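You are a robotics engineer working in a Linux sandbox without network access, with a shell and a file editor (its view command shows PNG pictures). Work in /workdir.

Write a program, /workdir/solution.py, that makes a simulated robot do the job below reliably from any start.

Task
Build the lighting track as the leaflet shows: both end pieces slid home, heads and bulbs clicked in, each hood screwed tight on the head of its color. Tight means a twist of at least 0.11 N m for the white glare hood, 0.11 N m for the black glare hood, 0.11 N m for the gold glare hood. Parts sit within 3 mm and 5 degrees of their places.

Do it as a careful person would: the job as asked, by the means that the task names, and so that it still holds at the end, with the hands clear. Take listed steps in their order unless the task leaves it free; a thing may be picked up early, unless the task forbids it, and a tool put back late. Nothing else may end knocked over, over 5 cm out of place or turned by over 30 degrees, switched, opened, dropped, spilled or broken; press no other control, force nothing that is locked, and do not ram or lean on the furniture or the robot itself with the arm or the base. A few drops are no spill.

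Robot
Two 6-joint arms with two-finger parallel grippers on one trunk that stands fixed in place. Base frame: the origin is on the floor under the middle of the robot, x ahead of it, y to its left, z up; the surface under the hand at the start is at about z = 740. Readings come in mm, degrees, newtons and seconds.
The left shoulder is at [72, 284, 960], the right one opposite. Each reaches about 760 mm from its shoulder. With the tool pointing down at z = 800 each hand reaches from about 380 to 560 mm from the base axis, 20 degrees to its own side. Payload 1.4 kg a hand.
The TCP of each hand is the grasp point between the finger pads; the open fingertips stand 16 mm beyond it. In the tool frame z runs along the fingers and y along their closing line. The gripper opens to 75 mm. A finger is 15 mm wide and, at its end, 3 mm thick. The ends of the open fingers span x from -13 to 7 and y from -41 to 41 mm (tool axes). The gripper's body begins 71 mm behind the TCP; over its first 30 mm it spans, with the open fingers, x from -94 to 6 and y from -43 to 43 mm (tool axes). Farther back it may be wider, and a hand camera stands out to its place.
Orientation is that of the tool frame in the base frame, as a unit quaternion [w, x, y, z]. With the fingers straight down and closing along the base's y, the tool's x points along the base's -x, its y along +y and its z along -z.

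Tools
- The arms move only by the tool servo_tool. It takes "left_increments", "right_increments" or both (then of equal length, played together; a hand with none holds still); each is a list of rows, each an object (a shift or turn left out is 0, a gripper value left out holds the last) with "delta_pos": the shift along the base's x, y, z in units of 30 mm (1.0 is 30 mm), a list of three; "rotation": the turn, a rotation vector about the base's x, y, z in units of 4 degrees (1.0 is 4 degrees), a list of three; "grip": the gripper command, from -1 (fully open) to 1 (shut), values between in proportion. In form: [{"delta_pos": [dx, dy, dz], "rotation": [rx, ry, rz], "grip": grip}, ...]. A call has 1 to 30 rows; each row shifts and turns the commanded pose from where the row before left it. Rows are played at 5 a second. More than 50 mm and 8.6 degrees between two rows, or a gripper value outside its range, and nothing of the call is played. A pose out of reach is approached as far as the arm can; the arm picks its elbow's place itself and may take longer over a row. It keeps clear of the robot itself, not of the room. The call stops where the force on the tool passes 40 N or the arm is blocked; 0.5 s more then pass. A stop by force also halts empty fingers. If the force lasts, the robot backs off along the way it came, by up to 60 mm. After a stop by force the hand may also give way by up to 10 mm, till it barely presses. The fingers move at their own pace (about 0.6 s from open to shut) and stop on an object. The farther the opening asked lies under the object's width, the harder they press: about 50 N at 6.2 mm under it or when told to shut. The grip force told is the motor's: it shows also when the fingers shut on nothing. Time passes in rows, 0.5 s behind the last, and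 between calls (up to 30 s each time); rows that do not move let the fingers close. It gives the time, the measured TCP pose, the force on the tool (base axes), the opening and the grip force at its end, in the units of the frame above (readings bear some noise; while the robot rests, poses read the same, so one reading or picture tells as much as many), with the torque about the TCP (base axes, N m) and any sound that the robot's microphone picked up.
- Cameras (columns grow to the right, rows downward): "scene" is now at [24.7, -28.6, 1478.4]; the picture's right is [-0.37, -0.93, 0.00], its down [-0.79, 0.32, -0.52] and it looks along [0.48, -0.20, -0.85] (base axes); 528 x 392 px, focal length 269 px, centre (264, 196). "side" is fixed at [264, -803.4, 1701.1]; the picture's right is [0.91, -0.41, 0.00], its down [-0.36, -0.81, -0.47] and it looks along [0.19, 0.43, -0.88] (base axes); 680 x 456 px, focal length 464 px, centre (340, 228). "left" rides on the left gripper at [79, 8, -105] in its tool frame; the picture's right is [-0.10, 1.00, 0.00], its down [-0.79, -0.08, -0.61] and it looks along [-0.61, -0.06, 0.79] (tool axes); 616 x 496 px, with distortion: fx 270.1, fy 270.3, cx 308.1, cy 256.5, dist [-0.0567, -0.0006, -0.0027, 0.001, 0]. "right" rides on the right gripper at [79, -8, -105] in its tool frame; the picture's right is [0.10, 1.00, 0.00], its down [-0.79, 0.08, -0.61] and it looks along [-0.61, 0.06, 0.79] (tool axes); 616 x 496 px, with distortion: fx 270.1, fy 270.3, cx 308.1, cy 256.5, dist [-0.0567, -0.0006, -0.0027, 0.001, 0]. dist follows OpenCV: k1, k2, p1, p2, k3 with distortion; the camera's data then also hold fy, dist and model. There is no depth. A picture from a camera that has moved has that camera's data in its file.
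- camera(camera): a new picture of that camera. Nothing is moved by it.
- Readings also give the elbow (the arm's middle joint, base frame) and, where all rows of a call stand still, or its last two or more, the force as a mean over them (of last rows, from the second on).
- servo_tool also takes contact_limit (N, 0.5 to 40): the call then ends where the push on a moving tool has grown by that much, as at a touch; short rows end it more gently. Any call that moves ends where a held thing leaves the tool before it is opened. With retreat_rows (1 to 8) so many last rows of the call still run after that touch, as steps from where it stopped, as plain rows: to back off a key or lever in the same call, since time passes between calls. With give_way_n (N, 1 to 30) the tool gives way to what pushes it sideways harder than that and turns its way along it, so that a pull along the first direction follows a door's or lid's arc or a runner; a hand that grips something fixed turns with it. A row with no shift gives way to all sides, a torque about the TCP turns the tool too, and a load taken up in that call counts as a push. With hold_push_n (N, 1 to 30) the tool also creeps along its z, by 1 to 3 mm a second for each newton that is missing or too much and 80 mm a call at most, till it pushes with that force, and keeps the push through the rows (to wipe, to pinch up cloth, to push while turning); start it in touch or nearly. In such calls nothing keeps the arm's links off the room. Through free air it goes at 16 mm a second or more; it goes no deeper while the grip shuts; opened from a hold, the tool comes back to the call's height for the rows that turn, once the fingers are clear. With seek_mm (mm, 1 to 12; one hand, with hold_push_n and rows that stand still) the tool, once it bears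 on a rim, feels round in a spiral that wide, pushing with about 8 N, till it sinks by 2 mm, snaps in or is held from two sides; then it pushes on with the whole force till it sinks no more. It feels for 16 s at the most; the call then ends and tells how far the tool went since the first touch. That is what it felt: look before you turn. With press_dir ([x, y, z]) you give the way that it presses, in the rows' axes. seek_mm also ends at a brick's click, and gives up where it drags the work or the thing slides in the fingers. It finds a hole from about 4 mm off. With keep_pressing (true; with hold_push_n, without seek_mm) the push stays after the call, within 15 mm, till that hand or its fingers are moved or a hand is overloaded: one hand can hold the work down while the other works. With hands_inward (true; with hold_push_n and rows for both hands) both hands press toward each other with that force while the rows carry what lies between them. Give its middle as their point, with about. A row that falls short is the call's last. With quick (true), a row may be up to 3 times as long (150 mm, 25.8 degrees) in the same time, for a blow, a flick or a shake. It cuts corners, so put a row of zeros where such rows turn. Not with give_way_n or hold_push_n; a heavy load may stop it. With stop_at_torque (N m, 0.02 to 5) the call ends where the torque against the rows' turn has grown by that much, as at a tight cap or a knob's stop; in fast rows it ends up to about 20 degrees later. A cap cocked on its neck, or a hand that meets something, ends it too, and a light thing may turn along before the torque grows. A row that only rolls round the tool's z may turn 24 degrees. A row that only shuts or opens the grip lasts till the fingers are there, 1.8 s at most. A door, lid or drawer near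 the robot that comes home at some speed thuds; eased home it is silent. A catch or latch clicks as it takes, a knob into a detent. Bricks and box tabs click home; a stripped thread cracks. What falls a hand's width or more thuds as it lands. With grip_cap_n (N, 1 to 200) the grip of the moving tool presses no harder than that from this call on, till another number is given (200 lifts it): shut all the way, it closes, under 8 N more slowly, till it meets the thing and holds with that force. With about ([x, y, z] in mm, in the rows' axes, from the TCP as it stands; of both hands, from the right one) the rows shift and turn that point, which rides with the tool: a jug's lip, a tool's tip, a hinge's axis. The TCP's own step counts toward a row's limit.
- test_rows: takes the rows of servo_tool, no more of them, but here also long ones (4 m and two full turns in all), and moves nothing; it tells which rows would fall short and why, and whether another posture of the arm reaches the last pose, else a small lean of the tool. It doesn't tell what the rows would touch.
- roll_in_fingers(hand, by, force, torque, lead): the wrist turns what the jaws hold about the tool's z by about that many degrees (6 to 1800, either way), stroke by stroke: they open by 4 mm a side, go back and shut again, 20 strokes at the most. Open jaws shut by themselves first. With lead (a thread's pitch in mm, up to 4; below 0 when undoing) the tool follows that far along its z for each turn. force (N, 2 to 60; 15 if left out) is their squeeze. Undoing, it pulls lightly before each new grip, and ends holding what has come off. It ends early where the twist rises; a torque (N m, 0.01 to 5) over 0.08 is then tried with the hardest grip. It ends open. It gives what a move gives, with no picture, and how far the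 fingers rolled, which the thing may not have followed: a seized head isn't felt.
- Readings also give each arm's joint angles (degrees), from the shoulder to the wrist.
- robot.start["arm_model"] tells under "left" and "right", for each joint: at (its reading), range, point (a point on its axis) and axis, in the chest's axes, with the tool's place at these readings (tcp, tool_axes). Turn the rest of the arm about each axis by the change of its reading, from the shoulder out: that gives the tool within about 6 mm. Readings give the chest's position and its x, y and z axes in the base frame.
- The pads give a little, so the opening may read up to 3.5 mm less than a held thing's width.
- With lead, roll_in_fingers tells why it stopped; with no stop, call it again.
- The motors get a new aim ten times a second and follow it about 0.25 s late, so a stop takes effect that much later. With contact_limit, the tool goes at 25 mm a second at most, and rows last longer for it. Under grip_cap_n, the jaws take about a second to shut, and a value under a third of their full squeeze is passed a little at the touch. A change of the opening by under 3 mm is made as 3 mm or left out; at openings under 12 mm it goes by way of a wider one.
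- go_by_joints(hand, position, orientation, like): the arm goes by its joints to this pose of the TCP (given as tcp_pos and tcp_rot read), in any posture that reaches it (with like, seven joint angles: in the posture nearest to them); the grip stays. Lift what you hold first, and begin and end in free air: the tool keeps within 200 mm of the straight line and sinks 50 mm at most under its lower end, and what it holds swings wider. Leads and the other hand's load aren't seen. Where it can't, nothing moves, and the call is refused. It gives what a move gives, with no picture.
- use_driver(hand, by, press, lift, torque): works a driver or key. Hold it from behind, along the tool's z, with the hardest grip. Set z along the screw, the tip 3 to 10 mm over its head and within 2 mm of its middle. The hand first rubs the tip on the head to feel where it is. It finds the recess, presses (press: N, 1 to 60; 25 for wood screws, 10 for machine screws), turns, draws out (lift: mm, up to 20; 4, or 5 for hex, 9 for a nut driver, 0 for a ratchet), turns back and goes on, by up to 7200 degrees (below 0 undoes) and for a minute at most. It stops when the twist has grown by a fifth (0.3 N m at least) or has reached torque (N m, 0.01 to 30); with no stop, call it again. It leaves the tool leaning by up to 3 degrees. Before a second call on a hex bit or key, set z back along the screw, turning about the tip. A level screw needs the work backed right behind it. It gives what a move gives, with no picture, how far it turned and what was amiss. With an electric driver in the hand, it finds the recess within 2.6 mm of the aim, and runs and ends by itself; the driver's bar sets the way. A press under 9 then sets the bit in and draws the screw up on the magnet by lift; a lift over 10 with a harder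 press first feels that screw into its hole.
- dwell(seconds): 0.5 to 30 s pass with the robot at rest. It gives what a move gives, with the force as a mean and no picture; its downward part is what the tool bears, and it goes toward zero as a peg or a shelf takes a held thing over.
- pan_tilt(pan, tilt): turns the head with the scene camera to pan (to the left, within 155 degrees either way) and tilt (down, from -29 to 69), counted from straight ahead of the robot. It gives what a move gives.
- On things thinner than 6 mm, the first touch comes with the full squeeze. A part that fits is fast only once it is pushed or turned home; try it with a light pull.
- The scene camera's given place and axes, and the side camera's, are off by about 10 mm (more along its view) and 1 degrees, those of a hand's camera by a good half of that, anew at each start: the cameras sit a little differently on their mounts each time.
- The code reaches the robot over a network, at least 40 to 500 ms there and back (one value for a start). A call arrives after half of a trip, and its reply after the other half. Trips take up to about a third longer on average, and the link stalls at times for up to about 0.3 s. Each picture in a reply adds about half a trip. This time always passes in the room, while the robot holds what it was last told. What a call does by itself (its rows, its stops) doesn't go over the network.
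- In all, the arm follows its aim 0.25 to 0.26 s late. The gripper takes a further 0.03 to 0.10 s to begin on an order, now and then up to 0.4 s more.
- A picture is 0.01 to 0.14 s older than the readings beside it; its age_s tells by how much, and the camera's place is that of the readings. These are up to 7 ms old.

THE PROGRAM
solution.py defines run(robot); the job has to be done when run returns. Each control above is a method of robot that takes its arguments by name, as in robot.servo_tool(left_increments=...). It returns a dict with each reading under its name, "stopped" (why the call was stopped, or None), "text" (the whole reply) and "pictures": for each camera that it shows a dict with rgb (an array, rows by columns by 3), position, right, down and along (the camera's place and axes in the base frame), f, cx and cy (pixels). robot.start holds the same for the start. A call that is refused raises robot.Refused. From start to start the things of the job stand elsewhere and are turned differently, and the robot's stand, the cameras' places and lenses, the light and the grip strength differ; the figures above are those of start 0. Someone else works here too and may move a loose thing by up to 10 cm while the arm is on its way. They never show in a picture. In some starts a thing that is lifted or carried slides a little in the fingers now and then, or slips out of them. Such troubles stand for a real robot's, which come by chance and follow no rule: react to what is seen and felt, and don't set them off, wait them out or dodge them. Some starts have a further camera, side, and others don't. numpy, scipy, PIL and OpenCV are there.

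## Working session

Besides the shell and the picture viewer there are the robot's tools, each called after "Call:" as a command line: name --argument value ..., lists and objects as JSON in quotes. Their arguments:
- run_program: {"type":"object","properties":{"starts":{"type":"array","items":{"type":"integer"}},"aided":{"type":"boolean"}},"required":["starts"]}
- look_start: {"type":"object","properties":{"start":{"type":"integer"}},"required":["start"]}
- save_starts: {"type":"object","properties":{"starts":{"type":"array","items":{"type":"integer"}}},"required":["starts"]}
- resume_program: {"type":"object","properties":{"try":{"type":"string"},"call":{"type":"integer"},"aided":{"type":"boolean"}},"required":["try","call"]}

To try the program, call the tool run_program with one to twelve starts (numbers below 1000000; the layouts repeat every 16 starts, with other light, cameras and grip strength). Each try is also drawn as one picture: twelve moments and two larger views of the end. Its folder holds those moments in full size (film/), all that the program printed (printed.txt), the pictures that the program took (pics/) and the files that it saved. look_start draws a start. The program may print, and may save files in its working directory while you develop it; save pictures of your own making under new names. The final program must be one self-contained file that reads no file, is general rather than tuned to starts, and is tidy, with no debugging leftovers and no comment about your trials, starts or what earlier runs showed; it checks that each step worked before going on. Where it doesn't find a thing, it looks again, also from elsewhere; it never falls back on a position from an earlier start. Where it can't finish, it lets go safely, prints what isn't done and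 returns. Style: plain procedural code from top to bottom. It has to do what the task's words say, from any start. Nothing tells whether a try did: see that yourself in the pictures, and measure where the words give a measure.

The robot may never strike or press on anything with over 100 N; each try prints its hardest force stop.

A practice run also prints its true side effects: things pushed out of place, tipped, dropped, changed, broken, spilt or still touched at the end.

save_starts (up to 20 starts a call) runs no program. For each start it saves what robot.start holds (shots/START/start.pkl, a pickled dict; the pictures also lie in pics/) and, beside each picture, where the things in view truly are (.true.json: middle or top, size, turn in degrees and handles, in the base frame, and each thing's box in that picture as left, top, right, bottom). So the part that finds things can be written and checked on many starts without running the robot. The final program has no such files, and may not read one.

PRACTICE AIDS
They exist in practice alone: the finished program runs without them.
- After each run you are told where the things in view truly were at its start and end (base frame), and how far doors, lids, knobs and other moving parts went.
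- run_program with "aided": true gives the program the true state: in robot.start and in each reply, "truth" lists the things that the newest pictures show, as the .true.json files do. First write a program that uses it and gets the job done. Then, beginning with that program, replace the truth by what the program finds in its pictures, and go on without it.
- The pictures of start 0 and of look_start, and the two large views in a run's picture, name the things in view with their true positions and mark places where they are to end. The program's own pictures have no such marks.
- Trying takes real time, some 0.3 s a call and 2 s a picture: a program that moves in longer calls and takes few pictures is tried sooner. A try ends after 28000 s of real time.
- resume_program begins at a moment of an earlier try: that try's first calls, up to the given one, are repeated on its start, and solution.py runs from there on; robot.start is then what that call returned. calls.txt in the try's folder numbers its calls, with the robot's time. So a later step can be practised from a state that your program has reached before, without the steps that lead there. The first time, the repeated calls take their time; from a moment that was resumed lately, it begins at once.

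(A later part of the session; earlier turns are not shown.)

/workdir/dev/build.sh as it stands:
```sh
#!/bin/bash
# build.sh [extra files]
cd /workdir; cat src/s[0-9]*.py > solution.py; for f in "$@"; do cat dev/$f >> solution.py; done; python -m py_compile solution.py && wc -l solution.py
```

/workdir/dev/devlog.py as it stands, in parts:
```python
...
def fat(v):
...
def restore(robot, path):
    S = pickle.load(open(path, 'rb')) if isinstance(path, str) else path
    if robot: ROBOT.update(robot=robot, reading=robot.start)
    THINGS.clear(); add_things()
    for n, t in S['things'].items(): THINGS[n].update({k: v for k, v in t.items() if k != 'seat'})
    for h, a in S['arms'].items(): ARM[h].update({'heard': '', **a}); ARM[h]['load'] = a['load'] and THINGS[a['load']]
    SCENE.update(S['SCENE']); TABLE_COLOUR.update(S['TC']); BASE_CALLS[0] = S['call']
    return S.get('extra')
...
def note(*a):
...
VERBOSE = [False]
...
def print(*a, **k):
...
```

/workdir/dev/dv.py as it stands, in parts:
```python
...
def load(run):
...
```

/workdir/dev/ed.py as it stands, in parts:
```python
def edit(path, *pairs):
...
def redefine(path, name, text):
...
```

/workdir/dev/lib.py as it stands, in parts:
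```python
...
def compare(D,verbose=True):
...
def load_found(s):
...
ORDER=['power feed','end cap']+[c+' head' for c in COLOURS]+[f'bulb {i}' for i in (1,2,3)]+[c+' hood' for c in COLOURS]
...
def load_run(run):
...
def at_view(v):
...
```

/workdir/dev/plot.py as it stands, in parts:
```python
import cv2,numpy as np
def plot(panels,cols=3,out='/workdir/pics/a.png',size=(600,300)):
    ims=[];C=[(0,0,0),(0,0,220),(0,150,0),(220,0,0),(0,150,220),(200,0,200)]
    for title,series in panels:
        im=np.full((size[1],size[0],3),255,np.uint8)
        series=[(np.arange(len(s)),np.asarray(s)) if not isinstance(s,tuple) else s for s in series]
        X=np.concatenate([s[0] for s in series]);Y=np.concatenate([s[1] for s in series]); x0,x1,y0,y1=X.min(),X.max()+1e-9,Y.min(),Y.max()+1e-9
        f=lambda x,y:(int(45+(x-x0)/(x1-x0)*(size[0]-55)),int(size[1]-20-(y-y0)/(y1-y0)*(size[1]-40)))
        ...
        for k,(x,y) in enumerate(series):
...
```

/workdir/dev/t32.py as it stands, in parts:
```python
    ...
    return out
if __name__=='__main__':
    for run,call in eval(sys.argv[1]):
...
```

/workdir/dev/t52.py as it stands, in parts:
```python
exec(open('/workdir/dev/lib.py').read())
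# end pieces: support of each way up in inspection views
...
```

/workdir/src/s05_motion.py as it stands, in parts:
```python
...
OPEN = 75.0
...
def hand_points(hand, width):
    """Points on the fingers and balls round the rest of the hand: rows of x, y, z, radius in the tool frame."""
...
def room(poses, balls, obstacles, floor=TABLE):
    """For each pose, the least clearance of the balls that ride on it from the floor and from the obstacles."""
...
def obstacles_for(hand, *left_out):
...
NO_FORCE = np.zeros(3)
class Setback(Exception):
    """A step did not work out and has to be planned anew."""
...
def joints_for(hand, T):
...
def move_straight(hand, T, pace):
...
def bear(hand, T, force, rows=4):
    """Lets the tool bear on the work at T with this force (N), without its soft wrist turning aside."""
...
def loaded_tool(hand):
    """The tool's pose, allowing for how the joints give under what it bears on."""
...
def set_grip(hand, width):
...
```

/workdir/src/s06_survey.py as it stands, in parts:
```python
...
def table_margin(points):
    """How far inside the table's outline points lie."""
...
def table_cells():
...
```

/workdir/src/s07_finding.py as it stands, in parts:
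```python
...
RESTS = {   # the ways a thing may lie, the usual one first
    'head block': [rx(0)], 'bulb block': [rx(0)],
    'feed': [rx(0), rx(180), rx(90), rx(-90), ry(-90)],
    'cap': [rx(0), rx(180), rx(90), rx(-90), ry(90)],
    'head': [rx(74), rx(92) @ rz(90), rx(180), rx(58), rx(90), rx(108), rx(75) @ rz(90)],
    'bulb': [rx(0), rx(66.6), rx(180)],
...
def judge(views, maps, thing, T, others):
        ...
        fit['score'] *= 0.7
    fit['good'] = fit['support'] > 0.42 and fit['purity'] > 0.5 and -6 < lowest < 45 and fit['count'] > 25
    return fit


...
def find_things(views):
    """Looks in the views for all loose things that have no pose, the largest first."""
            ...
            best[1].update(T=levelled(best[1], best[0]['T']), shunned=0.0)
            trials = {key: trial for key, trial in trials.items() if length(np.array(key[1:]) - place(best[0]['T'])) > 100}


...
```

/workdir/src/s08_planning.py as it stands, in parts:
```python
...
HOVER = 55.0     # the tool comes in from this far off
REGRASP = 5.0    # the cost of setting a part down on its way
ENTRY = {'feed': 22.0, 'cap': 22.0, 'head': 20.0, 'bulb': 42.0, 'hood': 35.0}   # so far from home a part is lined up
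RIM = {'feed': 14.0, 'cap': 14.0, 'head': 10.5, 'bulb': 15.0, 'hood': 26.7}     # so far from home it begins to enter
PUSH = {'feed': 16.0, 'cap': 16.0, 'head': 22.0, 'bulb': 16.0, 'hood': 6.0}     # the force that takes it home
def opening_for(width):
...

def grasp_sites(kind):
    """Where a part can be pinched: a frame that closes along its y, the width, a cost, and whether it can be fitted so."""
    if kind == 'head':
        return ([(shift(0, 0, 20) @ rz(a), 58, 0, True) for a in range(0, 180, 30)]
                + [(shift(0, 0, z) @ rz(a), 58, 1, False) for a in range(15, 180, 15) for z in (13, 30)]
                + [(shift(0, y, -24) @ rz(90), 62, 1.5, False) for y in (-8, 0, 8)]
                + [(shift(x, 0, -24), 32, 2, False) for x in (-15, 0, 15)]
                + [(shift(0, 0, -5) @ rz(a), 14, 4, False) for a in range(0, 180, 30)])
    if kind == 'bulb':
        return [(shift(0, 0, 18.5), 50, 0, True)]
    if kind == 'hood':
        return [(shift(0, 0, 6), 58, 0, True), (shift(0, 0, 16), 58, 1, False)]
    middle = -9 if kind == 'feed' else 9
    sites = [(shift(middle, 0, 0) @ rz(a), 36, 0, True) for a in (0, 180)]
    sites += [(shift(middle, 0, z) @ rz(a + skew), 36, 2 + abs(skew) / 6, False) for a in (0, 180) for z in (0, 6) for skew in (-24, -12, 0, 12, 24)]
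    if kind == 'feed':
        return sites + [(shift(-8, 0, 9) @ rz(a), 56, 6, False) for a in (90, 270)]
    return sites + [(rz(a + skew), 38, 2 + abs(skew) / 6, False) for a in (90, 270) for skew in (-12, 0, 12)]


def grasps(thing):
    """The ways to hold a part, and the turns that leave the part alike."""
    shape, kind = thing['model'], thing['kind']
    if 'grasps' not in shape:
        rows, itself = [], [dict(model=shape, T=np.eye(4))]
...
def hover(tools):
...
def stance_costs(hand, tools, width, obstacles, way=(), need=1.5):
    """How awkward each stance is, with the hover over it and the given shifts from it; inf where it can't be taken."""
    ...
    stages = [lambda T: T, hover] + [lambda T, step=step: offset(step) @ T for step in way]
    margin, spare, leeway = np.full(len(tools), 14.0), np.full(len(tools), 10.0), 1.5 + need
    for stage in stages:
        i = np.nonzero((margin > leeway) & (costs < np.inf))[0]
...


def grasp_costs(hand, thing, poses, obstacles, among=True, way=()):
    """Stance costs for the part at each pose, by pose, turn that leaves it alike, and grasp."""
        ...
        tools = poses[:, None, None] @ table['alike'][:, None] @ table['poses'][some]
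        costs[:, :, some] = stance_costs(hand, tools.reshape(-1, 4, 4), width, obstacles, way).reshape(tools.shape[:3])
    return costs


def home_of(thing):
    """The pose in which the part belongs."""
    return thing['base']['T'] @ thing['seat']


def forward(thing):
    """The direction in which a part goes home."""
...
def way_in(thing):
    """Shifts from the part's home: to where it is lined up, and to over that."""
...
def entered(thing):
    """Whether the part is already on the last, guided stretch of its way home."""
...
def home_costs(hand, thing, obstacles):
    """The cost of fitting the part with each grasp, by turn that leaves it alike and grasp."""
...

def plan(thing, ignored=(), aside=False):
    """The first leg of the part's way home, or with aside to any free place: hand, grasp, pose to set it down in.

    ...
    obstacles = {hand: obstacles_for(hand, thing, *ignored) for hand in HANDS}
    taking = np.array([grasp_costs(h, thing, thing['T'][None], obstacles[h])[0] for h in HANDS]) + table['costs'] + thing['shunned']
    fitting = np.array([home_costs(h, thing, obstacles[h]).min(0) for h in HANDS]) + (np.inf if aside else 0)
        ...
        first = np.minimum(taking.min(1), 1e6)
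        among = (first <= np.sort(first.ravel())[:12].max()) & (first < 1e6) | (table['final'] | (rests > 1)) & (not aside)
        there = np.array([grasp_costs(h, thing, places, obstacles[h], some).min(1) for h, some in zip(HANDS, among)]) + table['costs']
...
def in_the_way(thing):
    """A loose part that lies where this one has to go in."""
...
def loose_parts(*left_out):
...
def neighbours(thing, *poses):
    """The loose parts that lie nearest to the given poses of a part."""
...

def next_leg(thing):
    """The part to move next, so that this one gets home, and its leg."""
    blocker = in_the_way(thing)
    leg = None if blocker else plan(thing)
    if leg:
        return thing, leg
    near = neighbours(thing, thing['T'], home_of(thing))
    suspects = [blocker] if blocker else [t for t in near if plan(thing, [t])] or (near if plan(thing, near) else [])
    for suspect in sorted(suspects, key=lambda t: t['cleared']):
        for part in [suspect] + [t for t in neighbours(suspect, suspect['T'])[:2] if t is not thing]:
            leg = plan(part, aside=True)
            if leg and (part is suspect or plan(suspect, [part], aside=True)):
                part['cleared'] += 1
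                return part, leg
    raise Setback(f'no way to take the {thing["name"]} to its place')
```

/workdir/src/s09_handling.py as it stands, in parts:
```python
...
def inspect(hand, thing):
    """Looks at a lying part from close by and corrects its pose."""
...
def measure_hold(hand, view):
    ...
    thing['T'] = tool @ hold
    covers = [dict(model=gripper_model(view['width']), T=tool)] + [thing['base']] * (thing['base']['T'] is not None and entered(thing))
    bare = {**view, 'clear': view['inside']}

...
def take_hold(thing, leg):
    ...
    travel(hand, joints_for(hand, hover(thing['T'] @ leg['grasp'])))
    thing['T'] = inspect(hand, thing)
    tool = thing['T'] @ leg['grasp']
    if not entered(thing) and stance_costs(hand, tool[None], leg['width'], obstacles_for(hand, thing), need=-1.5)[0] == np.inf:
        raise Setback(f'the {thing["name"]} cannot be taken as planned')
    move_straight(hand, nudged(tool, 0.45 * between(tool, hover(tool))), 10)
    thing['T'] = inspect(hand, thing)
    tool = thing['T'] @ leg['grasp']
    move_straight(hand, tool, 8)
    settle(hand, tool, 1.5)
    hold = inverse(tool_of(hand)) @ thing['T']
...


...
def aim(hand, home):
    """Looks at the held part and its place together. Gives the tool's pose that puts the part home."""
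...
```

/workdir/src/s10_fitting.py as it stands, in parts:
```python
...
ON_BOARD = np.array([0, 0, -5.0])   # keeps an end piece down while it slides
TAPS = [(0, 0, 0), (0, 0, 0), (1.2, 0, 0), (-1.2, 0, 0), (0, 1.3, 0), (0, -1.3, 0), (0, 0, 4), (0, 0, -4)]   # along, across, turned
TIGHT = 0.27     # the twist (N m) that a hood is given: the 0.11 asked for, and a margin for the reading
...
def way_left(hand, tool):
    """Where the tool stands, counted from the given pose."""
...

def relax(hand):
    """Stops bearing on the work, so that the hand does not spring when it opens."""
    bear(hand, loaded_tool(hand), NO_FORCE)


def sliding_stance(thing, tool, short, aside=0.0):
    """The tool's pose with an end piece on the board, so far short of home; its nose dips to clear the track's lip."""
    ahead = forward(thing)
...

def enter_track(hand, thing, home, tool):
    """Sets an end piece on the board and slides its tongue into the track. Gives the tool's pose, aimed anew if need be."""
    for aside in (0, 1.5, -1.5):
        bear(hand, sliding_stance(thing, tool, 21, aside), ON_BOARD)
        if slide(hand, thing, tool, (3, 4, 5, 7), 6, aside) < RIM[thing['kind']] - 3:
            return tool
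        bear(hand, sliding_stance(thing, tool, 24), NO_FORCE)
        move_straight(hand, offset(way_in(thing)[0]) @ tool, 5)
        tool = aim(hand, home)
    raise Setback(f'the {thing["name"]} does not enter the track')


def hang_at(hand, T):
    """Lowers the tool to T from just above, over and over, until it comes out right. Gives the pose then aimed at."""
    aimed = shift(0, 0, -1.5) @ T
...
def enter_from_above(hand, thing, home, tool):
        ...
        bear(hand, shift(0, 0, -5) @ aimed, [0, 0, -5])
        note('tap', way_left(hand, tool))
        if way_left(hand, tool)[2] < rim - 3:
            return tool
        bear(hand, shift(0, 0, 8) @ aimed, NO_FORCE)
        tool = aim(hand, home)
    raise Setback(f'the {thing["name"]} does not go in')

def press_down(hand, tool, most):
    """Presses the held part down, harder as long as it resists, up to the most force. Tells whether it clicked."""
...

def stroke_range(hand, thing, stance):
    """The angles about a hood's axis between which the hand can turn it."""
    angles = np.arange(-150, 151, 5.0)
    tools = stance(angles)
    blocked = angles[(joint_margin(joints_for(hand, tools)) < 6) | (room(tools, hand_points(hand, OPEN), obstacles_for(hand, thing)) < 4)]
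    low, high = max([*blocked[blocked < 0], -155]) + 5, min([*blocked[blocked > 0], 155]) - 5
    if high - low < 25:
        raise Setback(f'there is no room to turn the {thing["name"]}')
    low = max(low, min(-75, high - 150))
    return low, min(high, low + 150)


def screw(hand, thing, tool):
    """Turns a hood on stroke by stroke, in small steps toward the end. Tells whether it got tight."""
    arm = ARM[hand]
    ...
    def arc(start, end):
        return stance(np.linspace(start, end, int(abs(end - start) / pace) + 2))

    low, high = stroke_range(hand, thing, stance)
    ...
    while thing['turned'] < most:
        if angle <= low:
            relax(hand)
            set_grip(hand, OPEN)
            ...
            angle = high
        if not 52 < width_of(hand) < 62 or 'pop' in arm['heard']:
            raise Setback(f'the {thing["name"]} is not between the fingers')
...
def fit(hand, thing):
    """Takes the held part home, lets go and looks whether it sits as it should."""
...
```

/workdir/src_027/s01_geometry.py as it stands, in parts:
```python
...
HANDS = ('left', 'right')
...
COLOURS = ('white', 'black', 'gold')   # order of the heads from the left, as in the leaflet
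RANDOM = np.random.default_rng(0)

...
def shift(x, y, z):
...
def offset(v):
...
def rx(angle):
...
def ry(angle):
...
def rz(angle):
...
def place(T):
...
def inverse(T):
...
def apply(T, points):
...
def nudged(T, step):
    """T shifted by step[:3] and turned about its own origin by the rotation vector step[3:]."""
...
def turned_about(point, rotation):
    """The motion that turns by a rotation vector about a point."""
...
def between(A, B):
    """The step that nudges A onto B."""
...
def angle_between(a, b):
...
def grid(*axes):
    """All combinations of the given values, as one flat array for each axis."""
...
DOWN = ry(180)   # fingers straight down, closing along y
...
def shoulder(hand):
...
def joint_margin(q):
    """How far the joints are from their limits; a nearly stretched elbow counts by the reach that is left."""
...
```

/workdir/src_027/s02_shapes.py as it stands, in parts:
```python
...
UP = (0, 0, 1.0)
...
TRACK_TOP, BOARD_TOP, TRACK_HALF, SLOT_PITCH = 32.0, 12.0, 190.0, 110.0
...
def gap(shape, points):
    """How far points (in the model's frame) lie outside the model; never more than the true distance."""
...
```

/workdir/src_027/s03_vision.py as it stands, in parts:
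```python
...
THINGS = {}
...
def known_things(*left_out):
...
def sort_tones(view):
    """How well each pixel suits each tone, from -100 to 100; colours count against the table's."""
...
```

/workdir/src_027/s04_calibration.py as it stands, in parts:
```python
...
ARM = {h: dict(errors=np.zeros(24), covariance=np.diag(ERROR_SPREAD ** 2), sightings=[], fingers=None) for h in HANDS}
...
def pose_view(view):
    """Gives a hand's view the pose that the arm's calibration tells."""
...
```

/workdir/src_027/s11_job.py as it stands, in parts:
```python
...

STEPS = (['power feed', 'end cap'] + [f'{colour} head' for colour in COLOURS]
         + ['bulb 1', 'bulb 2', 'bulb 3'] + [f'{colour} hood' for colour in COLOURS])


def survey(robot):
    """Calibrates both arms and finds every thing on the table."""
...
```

```bash
cd /workdir; export OMP_NUM_THREADS=1; cat > /tmp/p2.py <<'EOF'
exec(open('/workdir/dev/ed.py').read())
edit('s08', "1.5 + need\n", "2.4 + 0.4 * need\n")
edit('s10', "TAPS = [", "SLIDES = [(0, 2), (0, 1.2), (1.8, 2.2), (-1.8, 2.2), (0, 3), (3.2, 2), (-3.2, 2)]   # aside, dip of the nose\nTAPS = [")
redefine('s10', 'relax', '''
def relax(hand):
    """Stops bearing on the work, so that the hand does not spring when it opens."""
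    bear(hand, shift(0, 0, -0.5) @ loaded_tool(hand), NO_FORCE)
''')
redefine('s10', 'sliding_stance', '''
def sliding_stance(thing, tool, short, aside=0.0, dip=2.0):
    """The tool's pose with an end piece on the board, so far short of home; its nose dips to clear the track's lip."""
    ahead = forward(thing)
    across = np.cross(UP, ahead)
    mouth = apply(THINGS['track']['T'], [0, -np.sign(ahead[1]) * TRACK_HALF, BOARD_TOP])
    return offset(aside * across - short * ahead - UP) @ turned_about(mouth, across * dip * min(1, short / 8)) @ tool
''')
redefine('s10', 'slide', '''
def slide(hand, thing, tool, forces, least, *manner):
    """Pushes an end piece along the board with each of the forces, steering as it goes. Gives how far short of home it is then."""
    ahead, trim = forward(thing), np.zeros(6)
    for force in forces:
        stance = sliding_stance(thing, tool, max(-way_left(hand, tool) @ ahead - 6, least), *manner)
        bear(hand, nudged(stance, trim), ON_BOARD + force * ahead)
        miss = between(stance, loaded_tool(hand)) * np.r_[abs(np.cross(UP, ahead)), 1, 1, 1]
        trim = np.clip(trim - 0.5 * miss, -3, 3) * bool(manner)
        note('slide', force, between(tool, loaded_tool(hand)))
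    return -way_left(hand, tool) @ ahead
''')
redefine('s10', 'enter_track', '''
def enter_track(hand, thing, home, tool):
    """Sets an end piece on the board and slides its tongue into the track. Gives the tool's pose, aimed anew if need be."""
    for manner in SLIDES:
        aimed = hang_at(hand, shift(0, 0, 3.5) @ sliding_stance(thing, tool, 19, *manner))
        bear(hand, shift(0, 0, -4.5) @ aimed, NO_FORCE)
        note('land', manner, between(tool, loaded_tool(hand)))
        if slide(hand, thing, tool, (2, 3, 4, 5, 7), 6, *manner) < RIM[thing['kind']] - 3.5:
            return tool
        bear(hand, shift(0, 0, 2) @ sliding_stance(thing, tool, 22), NO_FORCE)
        move_straight(hand, offset(way_in(thing)[0]) @ tool, 5)
        tool = aim(hand, home)
    raise Setback(f'the {thing["name"]} does not enter the track')
''')
edit('s10', """        note('tap', way_left(hand, tool))
        if way_left(hand, tool)[2] < rim - 3:
""", """        note('tap', way_left(hand, tool))
        if rim - 3 < way_left(hand, tool)[2] < rim - 0.8:
            bear(hand, shift(0, 0, -7) @ aimed, [0, 0, -9])
            note('tap2', way_left(hand, tool))
        if way_left(hand, tool)[2] < rim - 2.5:
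""")
redefine('s10', 'stroke_range', '''
def stroke_range(hand, thing, stance):
    """The angles about a hood's axis between which the hand can turn it, keeping clear of the joints' limits if it may."""
    angles = np.arange(-150, 151, 5.0)
    tools = stance(angles)
    margin, spare = joint_margin(joints_for(hand, tools)), room(tools, hand_points(hand, OPEN), obstacles_for(hand, thing))
    for least, enough in ((11, 70), (6, 25)):
        blocked = angles[(margin < least) | (spare < 4)]
        low, high = max([*blocked[blocked < 0], -155]) + 5, min([*blocked[blocked > 0], 155]) - 5
        if high - low >= enough:
            low = max(low, min(-75, high - 150))
            return low, min(high, low + 150)
    raise Setback(f'there is no room to turn the {thing["name"]}')
''')
edit('s10', """        return stance(np.linspace(start, end, int(abs(end - start) / pace) + 2))
""", """        swing = abs(np.diff(joints_for(hand, stance(np.linspace(start, end, 9)))[:, :5], axis=0)).max() * 8
        return stance(np.linspace(start, end, int(max(abs(end - start) / pace, swing / 4.5)) + 2))
""", """            relax(hand)
            set_grip(hand, OPEN)
""", """            relax(hand)
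            if 'pop' in arm['heard']:   # the head has come loose
                arm['heard'] = ''
                press_down(hand, shift(0, 0, -2.5) @ stance(angle), 30)
                relax(hand)
            set_grip(hand, OPEN)
""", """        if angle <= low:
""", """        if angle <= low or 'pop' in arm['heard']:
""", """ < 62 or 'pop' in arm['heard']:""", " < 62:")
EOF
python /tmp/p2.py; cat > dev/t15.py <<'EOF'
exec(open('/workdir/dev/lib.py').read())
import os
for s in sys.argv[1:]:
    f=[p for p in (f'/workdir/runs/{r}_start{s}/ck_survey.pkl' for r in ('029','028','027','026')) if os.path.exists(p)]
    if f: restore(None,f[0])
    else: load_found(s)
    t0=time.time(); out=[]
    for n in ORDER:
        th=THINGS[n]; txt=''.join(w[0] for w in n.split())+n[-2:]+':'
        for _ in range(6):
            try: t,leg=next_leg(th)
            except Setback as e:
                txt+=' FAIL(take %s, fit %s)'%([round(grasp_costs(h,th,th['T'][None],obstacles_for(h,th)).min(),1) for h in HANDS],[round(home_costs(h,th,obstacles_for(h,th)).min(),1) for h in HANDS]); break
            txt+=f" {'' if t is th else '['+t['name']+']'}{leg['hand'][0]}{leg['cost']:.0f}"
            if leg['rest'] is None: break
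            t['T']=leg['rest']; t['lain']=t['lain']+[leg['rest']]
        th.update(T=home_of(th),fitted=True); out.append(txt.replace('np.float64','').split(':',1)[1])
    print('start',s,place(THINGS['track']['T'])[:2].round(),round(time.time()-t0),'s |',' |'.join(out),flush=True)
EOF
(python dev/t15.py 0 1 2 3 4 5 6 7 > /tmp/a.txt 2>&1 &  python dev/t15.py 8 9 10 11 12 13 14 > /tmp/b.txt 2>&1; wait); cat /tmp/a.txt /tmp/b.txt
```

```text
start 0 [ 451. -281.] 9 s |  r1 | r11 r1 | r3 | r8 r1 | l7 r1 | r2 | r0 | r0 | r1 | r1 | r0
start 1 [520. -82.] 10 s |  l1 | r1 | l6 l1 | l11 r1 | l6 r1 | r1 | r4 | r1 | r2 | r1 | r0
start 2 [453. -78.] 22 s |  [white head]l5 l1 | r2 | l3 | r10 l1 | l9 r1 | r0 | r8 r1 | r1 | r1 | r0 | r0
start 3 [406.  89.] 7 s |  l1 | r1 | l2 | l7 l1 | l5 | l1 | r1 | r0 | r3 | l1 | r0
start 4 [ 406. -135.] 6 s |  r10 r3 | r1 | l3 | l2 | r3 | l1 | r0 | r0 | r1 | r0 | r0
start 5 [420. 172.] 8 s |  [black head]l5 l1 | r3 | l2 | l1 | FAIL(take [(inf), (inf)], fit [(0.3), (0.3)]) | l0 | l0 | r0 | r5 l0 | r3 | l0
start 6 [460. -21.] 19 s |  l1 | r4 | r5 | l2 | l4 | r7 l1 | r1 | r0 | r2 | r0 | r0
start 7 [473. 222.] 11 s |  [black head]l5 l1 | l12 l1 | l7 l1 | l1 | l8 r1 | l0 | l0 | r1 | l4 | r5 | r2
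start 8 [577.   7.] 4 s |  [gold head]l5 l1 | FAIL(take [(inf), (inf)], fit [(inf), (inf)]) | l6 | l1 | r1 | l2 | l1 | r4 | r5 | FAIL(take [(inf), (inf)], fit [(1.7), (2.4)]) | r2
start 9 [427. 405.] 9 s |  [gold head]l5 l25 l1 | l1 | l8 l1 | l8 l1 | l1 | l0 | l0 | l0 | l0 | l0 | l2
start 10 [424. 266.] 6 s |  l2 | l1 | l3 | l7 l1 | l3 | l0 | l0 | l0 | l2 | l2 | l1
start 11 [506.  79.] 14 s |  l1 | r1 | l13 l1 | l7 l1 | l6 l1 | l1 | r3 | r1 | r5 l0 | r7 | r2
start 12 [411. 177.] 45 s |  [black head]l5 l18 r10 l1 | r2 | l6 l1 | l6 l1 | l6 l1 | l0 | l0 | r0 | r6 l0 | l2 | r1
start 13 [431.  19.] 8 s |  l1 | r1 | l9 l1 | l8 l1 | l1 | l0 | r2 | r1 | r3 | r1 | r0
start 14 [402. 119.] 7 s |  l1 | l2 | l7 l1 | l2 | l2 | l0 | l1 | r0 | l2 | r2 | r0
```

```bash
cd /workdir; export OMP_NUM_THREADS=1; cat > dev/t53.py <<'EOF'
exec(open('/workdir/dev/lib.py').read())
import os
def load_any(s):
    f=[p for p in (f'/workdir/runs/{r}_start{s}/ck_survey.pkl' for r in ('029','028','027','026')) if os.path.exists(p)]
    if f: restore(None,f[0])
    else: load_found(s)
def topdown(extra=()):
    im=np.full((760,1300,3),255,np.uint8); px=lambda p:(int(650-p[1]*.8),int(760-p[0]*.8))
    for t in known_things():
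        for s in t['model']['solids']:
            P=np.array([px(p) for p in apply(t['T'],s['hull'])]); cv2.polylines(im,[cv2.convexHull(P)],True,(0,0,0),1)
        cv2.putText(im,t['name'],px(place(t['T'])),0,.4,(0,0,255),1)
    for h in HANDS: cv2.circle(im,px(shoulder(h)),6,(255,0,0),-1)
    c=table_cells()
    for p in c[table_margin(c)>0]: cv2.circle(im,px(p),1,(0,160,0),-1)
    return im
if __name__=='__main__':
    ims=[]
    for s in sys.argv[1:]:
        load_any(s); ims.append(topdown()[:,100:1200][60:640])
        print(s,{n:(place(t['T']).round().astype(int).tolist(),round(float(angle_between(t['T'][:3,2],UP)))) for n,t in THINGS.items()})
    cv2.imwrite('/workdir/pics/a.png',np.vstack(ims))
EOF
python dev/t53.py 5 8
```

```text
5 {'track': ([420, 172, 740], 0), 'leaflet': ([780, 161, 873], 64), 'head block': ([585, 455, 751], 0), 'bulb block': ([583, 472, 754], 6), 'power feed': ([376, 550, 753], 0), 'end cap': ([370, -202, 753], 0), 'white head': ([344, 263, 768], 69), 'bulb 1': ([527, 229, 766], 0), 'white hood': ([498, -292, 763], 0), 'black head': ([396, 408, 778], 78), 'bulb 2': ([623, 197, 766], 0), 'black hood': ([635, -160, 763], 0), 'gold head': ([651, 473, 766], 69), 'bulb 3': ([300, -284, 766], 0), 'gold hood': ([275, 123, 763], 0)}
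8 {'track': ([577, 7, 740], 0), 'leaflet': ([905, -45, 873], 64), 'head block': ([686, 273, 752], 0), 'bulb block': ([668, -132, 752], 0), 'power feed': ([420, 455, 754], 0), 'end cap': ([758, -115, 753], 2), 'white head': ([491, 189, 765], 74), 'bulb 1': ([520, -196, 765], 0), 'white hood': ([459, -347, 762], 0), 'black head': ([493, 326, 766], 74), 'bulb 2': ([523, 52, 766], 1), 'black hood': ([719, 39, 760], 0), 'gold head': ([573, 274, 776], 72), 'bulb 3': ([777, -377, 768], 1), 'gold hood': ([512, -487, 761], 0)}
```

View /workdir/pics/a.png

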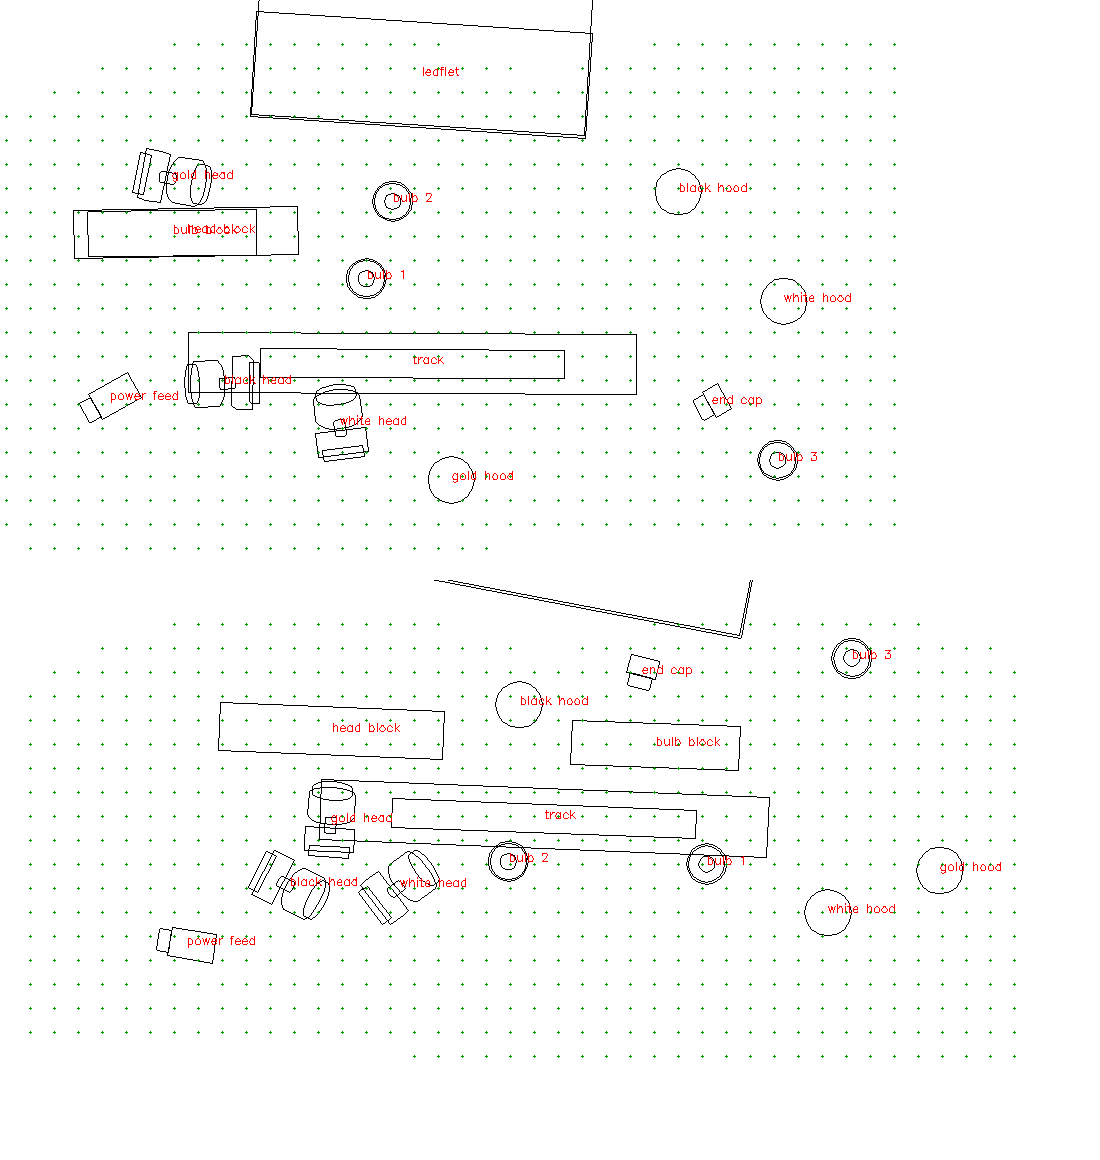

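```bash
cd /workdir; export OMP_NUM_THREADS=1; cat > dev/t54.py <<'EOF'
exec(open('/workdir/dev/lib.py').read())
# survey result vs truth
for d in sorted(glob.glob(f'/workdir/runs/{sys.argv[1]}_start*')):
    D=pickle.load(open(d+'/log.pkl','rb')); restore(None,d+'/ck_survey.pkl'); n=BASE_CALLS[0]
    tr={}
    for _,_,r in D['log'][:n]:
        for t in r.get('truth') or []:
            if 'centre' in t: tr[t['name']+str(round(t['centre'][0]/20))+str(round(t['centre'][1]/20))]=t
    tr=list(tr.values()); print(d[-11:],n,'calls')
    compare(dict(start=dict(truth=tr),log=[]),False) if tr else None
EOF
sed -i 's/ or d.get(.support.,0)<.55)/)/; s/length(e)>4.5 or abs(tilt-u\[.tilt.\])>3 or abs(dy)>4/length(e)>7 or abs(tilt-u["tilt"])>6 or abs(dy)>7/' dev/lib.py; python dev/t54.py 027 | cut -c1-90; grep -a -i "block" runs/027_start5/*.txt | head
```

```text
/027_start1 39 calls
   BAD black head  e=[ 2.6 -0.8  1.1] tilt 92/87 dyaw 11 sup 0.00 pur 0.00 sc 0
027_start10 37 calls
027_start11 38 calls
027_start12 51 calls
   BAD power feed  e=[-1.5 -0.4  6.3] tilt 177/0 dyaw -0 sup 0.00 pur 0.00 sc 0
027_start13 41 calls
/027_start2 39 calls
/027_start3 39 calls
/027_start4 38 calls
/027_start5 37 calls
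   BAD bulb block  e=[ 64.4 436.1   3. ] tilt 6/0 dyaw 1 sup 0.00 pur 0.00 sc 0
/027_start6 39 calls
   BAD gold head   e=[ 0.1  7.2 -0.3] tilt 74/74 dyaw 1 sup 0.00 pur 0.00 sc 0
/027_start7 39 calls
/027_start9 45 calls
```

```bash
cd /workdir; export OMP_NUM_THREADS=1; cat > /tmp/p3.py <<'EOF'
exec(open('/workdir/dev/ed.py').read())
edit('s07', """place(best[0]['T'])) > 100}""", """place(best[0]['T'])) > 70 + best[1]['model']['radius']}""",
"""    fit['good'] = fit['support'] > 0.42 and fit['purity'] > 0.5 and -6 < lowest < 45 and fit['count'] > 25
""", """    apart = all(gap(t['model'], apply(inverse(t['T']), place(fit['T']))) > -5 for t in others if t['kind'] != 'leaflet')
    fit['good'] = fit['support'] > 0.42 and fit['purity'] > 0.5 and -6 < lowest < 45 and fit['count'] > 25 and apart
""")
EOF
python /tmp/p3.py; cat > dev/t55.py <<'EOF'
exec(open('/workdir/dev/t53.py').read().split("if __name__")[0])
def explore(name,sites,width,n=60000):
    th=THINGS[name]; R=RANDOM
    S=sites(n); tilt=R.uniform(-10,10,n); lean=R.uniform(-180,180,n); pad=R.uniform(9.5,13,n)
    G=S@rx(tilt)@ry(lean)@DOWN@shift(0,0,-pad); T=th['T']@G
    ok=angle_between(T[:,:3,2],[0,0,-1])<70; T,G,tilt,pad,S=T[ok],G[ok],tilt[ok],pad[ok],S[ok]
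    for h in HANDS:
        m=np.minimum(joint_margin(joints_for(h,T)),joint_margin(joints_for(h,hover(T)))); i=np.nonzero(m>2)[0]
        if not len(i): print(name,h,'unreachable',m.max().round(1)); continue
        sp=room(T[i],hand_points(h,opening_for(width)),obstacles_for(h,th)); own=room(G[i],hand_points(h,width+10),[dict(model=th['model'],T=np.eye(4))],-1e3)
        sp=np.where(own>0,sp,-99)
        for k in np.argsort(-np.minimum(sp,m[i]))[:3]:
            j=i[k]; print(name,h,'margin %.1f spare %.1f lean %.0f tilt %.0f pad %.1f camera %s'%(m[j],sp[k],angle_between(T[j,:3,2],[0,0,-1]),tilt[j],pad[j],'up' if T[j,2,0]>0 else 'down'),place(S[j]).round(),'yaw',np.degrees(np.arctan2(S[j,1,0],S[j,0,0])).round())
U=RANDOM.uniform
load_any('8'); print({h:ARM[h]['errors'][:6] for h in HANDS})
explore('end cap',lambda n:shift(U(0,16,n),0,U(0,10,n))@rz(U(-25,25,n)+180*RANDOM.integers(0,2,n)),36)
explore('end cap',lambda n:shift(U(-15,-8,n),0,U(-3,1,n))@rz(U(-25,25,n)+180*RANDOM.integers(0,2,n)),28)
explore('black hood',lambda n:shift(0,0,U(6,19,n))@rz(U(0,360,n)),58)
explore('bulb 3',lambda n:shift(0,0,U(16,21,n))@rz(U(0,360,n)),50)
load_any('5'); THINGS['bulb block']['T']=None
explore('gold head',lambda n:shift(0,0,U(11,32,n))@rz(U(0,360,n)),58)
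explore('gold head',lambda n:shift(U(-26,26,n),0,U(-30,-18,n))@rz(U(-10,10,n)+180*RANDOM.integers(0,2,n)),32)
explore('gold head',lambda n:shift(0,U(-12,12,n),U(-30,-18,n))@rz(90+U(-10,10,n)+180*RANDOM.integers(0,2,n)),62)
EOF
python dev/t55.py
```

```text
{'left': array([33.85,  7.24, -2.83,  0.24, -1.71, -0.61]), 'right': array([ 6.69,  9.21, -5.23, -0.26, -1.14, -0.78])}
end cap left unreachable -36.7
end cap right margin 3.5 spare 1.3 lean 60 tilt 8 pad 12.5 camera down [12.  0.  8.] yaw 13.0
end cap right margin 2.3 spare 0.7 lean 59 tilt 8 pad 13.0 camera down [12.  0.  6.] yaw 10.0
end cap right margin 4.5 spare -0.7 lean 60 tilt 6 pad 10.8 camera down [11.  0.  7.] yaw 16.0
end cap left unreachable -22.7
end cap right margin 2.7 spare -1.9 lean 52 tilt 10 pad 10.0 camera down [-14.   0.  -0.] yaw 7.0
end cap right margin 3.6 spare -2.8 lean 53 tilt 9 pad 11.8 camera down [-13.   0.   0.] yaw 6.0
end cap right margin 2.6 spare -3.4 lean 53 tilt 9 pad 11.4 camera down [-13.   0.  -1.] yaw 7.0
black hood left margin 7.7 spare 8.5 lean 47 tilt 8 pad 9.6 camera down [ 0.  0. 17.] yaw -32.0
black hood left margin 8.8 spare 7.4 lean 53 tilt 0 pad 11.7 camera down [ 0.  0. 18.] yaw -50.0
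black hood left margin 7.7 spare 6.6 lean 47 tilt -1 pad 10.8 camera down [ 0.  0. 16.] yaw -22.0
black hood right margin 2.8 spare -4.6 lean 62 tilt -8 pad 11.6 camera down [ 0.  0. 14.] yaw 42.0
black hood right margin 2.8 spare -5.3 lean 63 tilt 1 pad 12.4 camera down [ 0.  0. 16.] yaw 40.0
black hood right margin 2.2 spare -5.7 lean 61 tilt -9 pad 12.8 camera down [ 0.  0. 11.] yaw 44.0
bulb 3 left unreachable -190.7
bulb 3 right margin 18.2 spare 20.9 lean 62 tilt 5 pad 12.8 camera down [ 0.  0. 19.] yaw -12.0
bulb 3 right margin 21.0 spare 17.7 lean 64 tilt 8 pad 12.3 camera down [ 0.  0. 20.] yaw -14.0
bulb 3 right margin 17.6 spare 20.2 lean 62 tilt 1 pad 13.0 camera down [ 0.  0. 19.] yaw -2.0
gold head left margin 20.9 spare 9.4 lean 52 tilt -9 pad 11.8 camera down [ 0.  0. 24.] yaw 80.0
gold head left margin 9.0 spare 9.0 lean 29 tilt 4 pad 12.4 camera up [ 0.  0. 30.] yaw -89.0
gold head left margin 8.5 spare 10.2 lean 51 tilt -8 pad 12.5 camera down [ 0.  0. 18.] yaw 78.0
gold head right unreachable -182.1
gold head left margin 5.8 spare -9.6 lean 59 tilt 8 pad 12.7 camera up [-12.   0. -29.] yaw 170.0
gold head left margin 2.3 spare -10.1 lean 61 tilt 6 pad 12.1 camera down [-18.   0. -25.] yaw 171.0
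gold head left margin 6.2 spare -10.3 lean 59 tilt 10 pad 10.6 camera up [-16.   0. -28.] yaw 171.0
gold head right unreachable -216.4
gold head left margin 7.8 spare 5.1 lean 48 tilt -9 pad 12.7 camera down [  0.  11. -29.] yaw 83.0
gold head left margin 7.5 spare 4.8 lean 50 tilt -8 pad 10.0 camera down [  0.  10. -25.] yaw 81.0
gold head left margin 4.5 spare 5.1 lean 47 tilt -8 pad 10.3 camera down [  0.  12. -28.] yaw 85.0
gold head right unreachable -230.1
```

```bash
cd /workdir; export OMP_NUM_THREADS=1; cat > /tmp/p4.py <<'EOF'
exec(open('/workdir/dev/ed.py').read())
redefine('s08','grasp_sites','''
def grasp_sites(kind):
    """Where a part can be pinched: a frame that closes along its y, the width, a cost, and whether it can be fitted so."""
    if kind == 'head':
        return ([(shift(0, 0, 20) @ rz(a), 58, 0, True) for a in range(0, 180, 30)]
                + [(shift(0, 0, z) @ rz(a), 58, 1, False) for a in range(15, 180, 15) for z in (13, 30)]
                + [(shift(0, y, -24) @ rz(90), 62, 1.5, False) for y in (-8, 0, 8)]
                + [(shift(x, 0, -24), 32, 2, False) for x in (-15, 0, 15)]
                + [(shift(0, 0, -5) @ rz(a), 14, 4, False) for a in range(0, 180, 30)]
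                + [(shift(0, 0, z) @ rz(a) @ rx(slant), 58, ASKEW, False) for a in range(0, 180, 20) for z in (17, 30) for slant in (-10, 10)])
    if kind == 'bulb':
        return [(shift(0, 0, 18.5), 50, 0, True)] + [(shift(0, 0, 19) @ rx(slant), 50, ASKEW, False) for slant in (-9, 9)]
    if kind == 'hood':
        return ([(shift(0, 0, 6), 58, 0, True), (shift(0, 0, 16), 58, 1, False)]
                + [(shift(0, 0, 17) @ rx(slant), 58, ASKEW, False) for slant in (-9, 9)])
    middle = -9 if kind == 'feed' else 9
    sites = [(shift(middle, 0, 0) @ rz(a), 36, 0, True) for a in (0, 180)]
    sites += [(shift(middle, 0, z) @ rz(a + skew), 36, 2 + abs(skew) / 6, False) for a in (0, 180) for z in (0, 6) for skew in (-24, -12, 0, 12, 24)]
    sites += [(shift(middle + x, 0, 9) @ rz(a + skew) @ rx(slant), 36, ASKEW + abs(skew) / 6, False)
              for x, a, skew, slant in zip(*grid((-4, 3), (0, 180), (-24, -12, 0, 12, 24), (-12, 0, 12)))]
    if kind == 'feed':
        return sites + [(shift(-8, 0, 9) @ rz(a), 56, 6, False) for a in (90, 270)]
    return sites + [(rz(a + skew), 38, 2 + abs(skew) / 6, False) for a in (90, 270) for skew in (-12, 0, 12)]
''')
edit('s08', "REGRASP = 5.0    # the cost of setting a part down on its way\n", "REGRASP = 5.0    # the cost of setting a part down on its way\nASKEW = 7.0      # the cost of a grasp that serves only to fetch a part from an awkward place\n",
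"""def grasp_costs(hand, thing, poses, obstacles, among=True, way=()):""", """def grasp_costs(hand, thing, poses, obstacles, among=True, way=(), need=1.5):""",
"width, obstacles, way).reshape(tools.shape[:3])", "width, obstacles, way, need).reshape(tools.shape[:3])",
"""    return thing['base']['T'] @ thing['seat']""", """    return home_of(thing['base']) @ thing['seat'] if 'base' in thing else thing['T']""",
"def plan(thing, ignored=(), aside=False):", "def plan(thing, ignored=(), aside=False, need=1.5):",
"thing['T'][None], obstacles[h])[0] for h in HANDS]) + table['costs'] + thing['shunned']", "thing['T'][None], obstacles[h], need=need)[0] for h in HANDS])\n    taking = taking + table['costs'] + thing['shunned']",
"(table['final'] | (rests > 1)) & (not aside)", "(table['final'] | (rests > 1) & (table['costs'] < ASKEW)) & (not aside)")
edit('s08', '''def next_leg(thing):''', '''def shut_in(part):
    """Whether a loose part would be hard to take once the parts before it stand on the track."""
    earlier = [{**THINGS[name], 'T': home_of(THINGS[name])} for name in STEPS[:STEPS.index(part['name'])]]
    costs = [grasp_costs(hand, part, part['T'][None], obstacles_for(hand, *loose_parts()) + earlier) for hand in HANDS]
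    return (np.array(costs) + grasps(part)['costs']).min() > ASKEW + 3


def next_leg(thing):''')
redefine('s08','next_leg','''
def next_leg(thing):
    """The part to move next, so that this one gets home, and its leg."""
    for part in loose_parts(thing) if thing['kind'] == 'head' else []:
        leg = part['cleared'] < 2 and shut_in(part) and plan(part, aside=True)
        if leg:
            part['cleared'] += 1
            return part, leg
    blocker = in_the_way(thing)
    near = neighbours(thing, thing['T'], home_of(thing))
    for need in (1.5, -1.5):
        leg = not blocker and plan(thing, need=need)
        if leg:
            return thing, leg
        suspects = [blocker] if blocker else [t for t in near if plan(thing, [t], need=need)] or (near if plan(thing, near, need=need) else [])
        for suspect in sorted(suspects, key=lambda t: t['cleared']):
            for part in [suspect] + [t for t in neighbours(suspect, suspect['T'])[:2] if t is not thing]:
                leg = plan(part, aside=True, need=need)
                if leg and (part is suspect or plan(suspect, [part], aside=True, need=need)):
                    part['cleared'] += 1
                    return part, leg
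    raise Setback(f'no way to take the {thing["name"]} to its place')
''')
edit('s09', " * (thing['base']['T'] is not None and entered(thing))", " * bool(entered(thing))", "need=-1.5)[0] == np.inf", "need=-3)[0] == np.inf")
edit('s11', """STEPS = (['power feed', 'end cap'] + [f'{colour} head' for colour in COLOURS]
         + ['bulb 1', 'bulb 2', 'bulb 3'] + [f'{colour} hood' for colour in COLOURS])


""", "")
edit('s01', "RANDOM = np.random", """STEPS = (['power feed', 'end cap'] + [f'{colour} head' for colour in COLOURS]
         + ['bulb 1', 'bulb 2', 'bulb 3'] + [f'{colour} hood' for colour in COLOURS])
RANDOM = np.random""")
EOF
python /tmp/p4.py; head -8 src/s11_job.py; (python dev/t15.py 8 5 0 1 2 3 4 6 > /tmp/a.txt 2>&1 &  python dev/t15.py 7 9 10 11 12 13 14 > /tmp/b.txt 2>&1; wait); cat /tmp/a.txt /tmp/b.txt
```

```text
# ---------------------------------------------------------------- the job

def survey(robot):
    """Calibrates both arms and finds every thing on the table."""
    begin(robot)
    views = [view for hand in HANDS for view in calibrate(hand)]
start 8 [577.   7.] 20 s |  [gold head]l5 l1 | [bulb 1]r5 r40 r1 | [black hood]l24 l6 | l1 | r1 | l1 | l1 | r4 | r5 | l2 | r2
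start 5 [420. 172.] 22 s |  [black head]l5 l1 | r3 | l2 | l1 | l18 l1 | l0 | l0 | r0 | r5 l0 | r3 | l0
start 0 [ 451. -281.] 17 s |  r1 | r11 r1 | r3 | r8 r1 | l7 r1 | r2 | r0 | r0 | r1 | r1 | r0
start 1 [520. -82.] 19 s |  l1 | r1 | l6 l1 | l11 r1 | l6 r1 | r1 | r4 | r1 | r2 | r1 | r0
start 2 [453. -78.] 31 s |  [white head]l5 l1 | r2 | l3 | r10 l1 | l9 r1 | r0 | r8 r1 | r1 | r1 | r0 | r0
start 3 [406.  89.] 18 s |  l1 | r1 | l2 | l7 l1 | l5 | l1 | r1 | r0 | r3 | l1 | r0
start 4 [ 406. -135.] 14 s |  r10 r3 | r1 | l3 | l2 | r3 | l1 | r0 | r0 | r1 | r0 | r0
start 6 [460. -21.] 28 s |  l1 | r4 | r5 | l2 | l4 | r7 l1 | r1 | r0 | r2 | r0 | r0
start 7 [473. 222.] 25 s |  [black head]l5 l1 | l12 l1 | l7 l1 | l1 | l8 r1 | l0 | l0 | r1 | l4 | r5 | r2
start 9 [427. 405.] 22 s |  l29 l1 | l1 | l8 l1 | l8 l1 | l2 | l0 | l0 | l0 | l0 | l0 | l2
start 10 [424. 266.] 15 s |  l2 | l1 | l3 | l7 l1 | l3 | l0 | l0 | l0 | l2 | l2 | l1
start 11 [506.  79.] 24 s |  l1 | r1 | l13 l1 | l7 l1 | l6 l1 | l1 | r3 | r1 | r5 l0 | r7 | r2
start 12 [411. 177.] 58 s |  [black head]l5 l18 r10 l1 | r2 | l6 l1 | l6 l1 | l6 l1 | l0 | l0 | r0 | r6 l0 | l2 | r1
start 13 [431.  19.] 16 s |  l1 | r1 | l9 l1 | l8 l1 | l1 | l0 | r2 | r1 | r3 | r1 | r0
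start 14 [402. 119.] 17 s |  l1 | l2 | l7 l1 | l2 | l2 | l0 | l1 | r0 | l2 | r2 | r0
```

```bash
cd /workdir; export OMP_NUM_THREADS=1; sed -i "s/ARM\[h\].update({'heard': '', \*\*a})/ARM[h].update({'heard': '', 'force': NO_FORCE, **a})/" dev/devlog.py; cat > dev/t56.py <<'EOF'
exec(open('/workdir/dev/lib.py').read())
# redo the survey's finding offline
for run in sys.argv[1:]:
    d='/workdir/runs/'+run; D=pickle.load(open(d+'/log.pkl','rb')); restore(None,d+'/ck_survey.pkl'); n=BASE_CALLS[0]
    V=[fat(v) for v in D['views'] if v['call']<=n]
    for v in V: pose_view(v); sort_tones(v)
    for t in THINGS.values():
        if t['kind'] in RESTS: t['T']=None
    t0=time.time(); find_things(V); tr={}
    for _,_,r in D['log'][:n]:
        for t in r.get('truth') or []:
            if 'centre' in t: tr[t['name']+str(round(t['centre'][0]/20))+str(round(t['centre'][1]/20))]=t
    print(run,len(V),round(time.time()-t0)); compare(dict(start=dict(truth=list(tr.values())),log=[]),False)
EOF
cat > dev/t57.py <<'EOF'
exec(open('/workdir/dev/lib.py').read())
VERBOSE[0]=True
for run,call,name in eval(sys.argv[1]):
    D=load_run(run); v=[v for v in D['views'] if v['call']==call][0]; at_view(v); look=lambda h:v; t0=time.time()
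    try: T=inspect(v['camera'],THINGS[name]); print(run,call,place(T),angle_between(T[:3,2],UP),round(time.time()-t0,1))
    except Setback as e: print(run,call,e,round(time.time()-t0,1))
EOF
(python dev/t56.py 027_start5 027_start12 > /tmp/a.txt 2>&1 & python dev/t57.py "[('027_start1',214,'black head'),('027_start1',235,'black head'),('027_start12',71,'power feed'),('027_start12',82,'power feed'),('027_start12',84,'power feed'),('027_start4',41,'power feed'),('027_start10',242,'bulb 1'),('027_start2',404,'bulb 1'),('027_start3',671,'gold hood')]" > /tmp/b.txt 2>&1; wait); cat /tmp/a.txt /tmp/b.txt | cut -c1-150
```

```text
027_start5 14 17
027_start12 18 15
  inspect black head 0.7 1.0 [-3.7 -0.1 -1.8 -2.3 -5.1 -9.6]
027_start1 214 [667.73 365.77 768.38] 87.11562414059487 0.9
  inspect black head 0.8 1.0 [ -0.3   3.6   1.  -17.7   2.5  -2. ]
027_start1 235 [668.04 368.55 768.58] 87.27050322559487 0.8
  inspect power feed 0.1 -0.9 [ 0.8 -9.5  0.2  0.4  0.1 -1.6]
027_start12 71 the power feed is not where it was 0.6
  inspect power feed 0.9 1.0 [   0.7   -0.1    0.7 -127.6  127.    -0. ]
027_start12 82 [265.89 384.24 753.73] 0.004351773387807022 0.1
  inspect power feed 0.9 1.0 [   0.1    1.1    0.6  127.8 -126.7   -0. ]
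027_start12 84 [265.93 385.4  753.79] 0.001550008125701905 0.1
  inspect power feed 0.9 1.0 [1.4 1.7 0.1 0.  0.  0.3]
027_start4 41 [223.26  46.75 753.05] 0.0037727248890206074 0.1
  inspect bulb 1 0.1 -1.0 [1.1 0.3 0.  0.  0.  0. ]
027_start10 242 the bulb 1 is not where it was 0.8
  inspect bulb 1 0.0 -1.0 [0. 0. 0. 0. 0. 0.]
027_start2 404 the bulb 1 is not where it was 0.8
  inspect gold hood 0.0 -0.9 [-9.3  4.4  0.1 -0.  -0.   0. ]
027_start3 671 the gold hood is not where it was 0.6
```

```bash
cd /workdir; export OMP_NUM_THREADS=1; cat > /tmp/p5.py <<'EOF'
exec(open('/workdir/dev/ed.py').read())
edit('s09', """    thing['T'] = inspect(hand, thing)
    tool = thing['T'] @ leg['grasp']
    if not entered(thing) and stance_costs(hand, tool[None], leg['width'], obstacles_for(hand, thing), need=-3)[0] == np.inf:
        raise Setback(f'the {thing["name"]} cannot be taken as planned')
    move_straight(hand, nudged(tool, 0.45 * between(tool, hover(tool))), 10)
    thing['T'] = inspect(hand, thing)
    tool = thing['T'] @ leg['grasp']
    move_straight(hand, tool, 8)
""", """    for short in (0.45, 0):
        thing['T'] = inspect(hand, thing)
        tool = thing['T'] @ leg['grasp']
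        if not entered(thing) and stance_costs(hand, tool[None], leg['width'], obstacles_for(hand, thing), need=-3)[0] == np.inf:
            raise Setback(f'the {thing["name"]} cannot be taken as planned')
        move_straight(hand, nudged(tool, short * between(tool, hover(tool))), 9)
""")
EOF
python /tmp/p5.py; dev/build.sh devlog.py full.py; cp -r src src_028
```

```text
2313 solution.py
```

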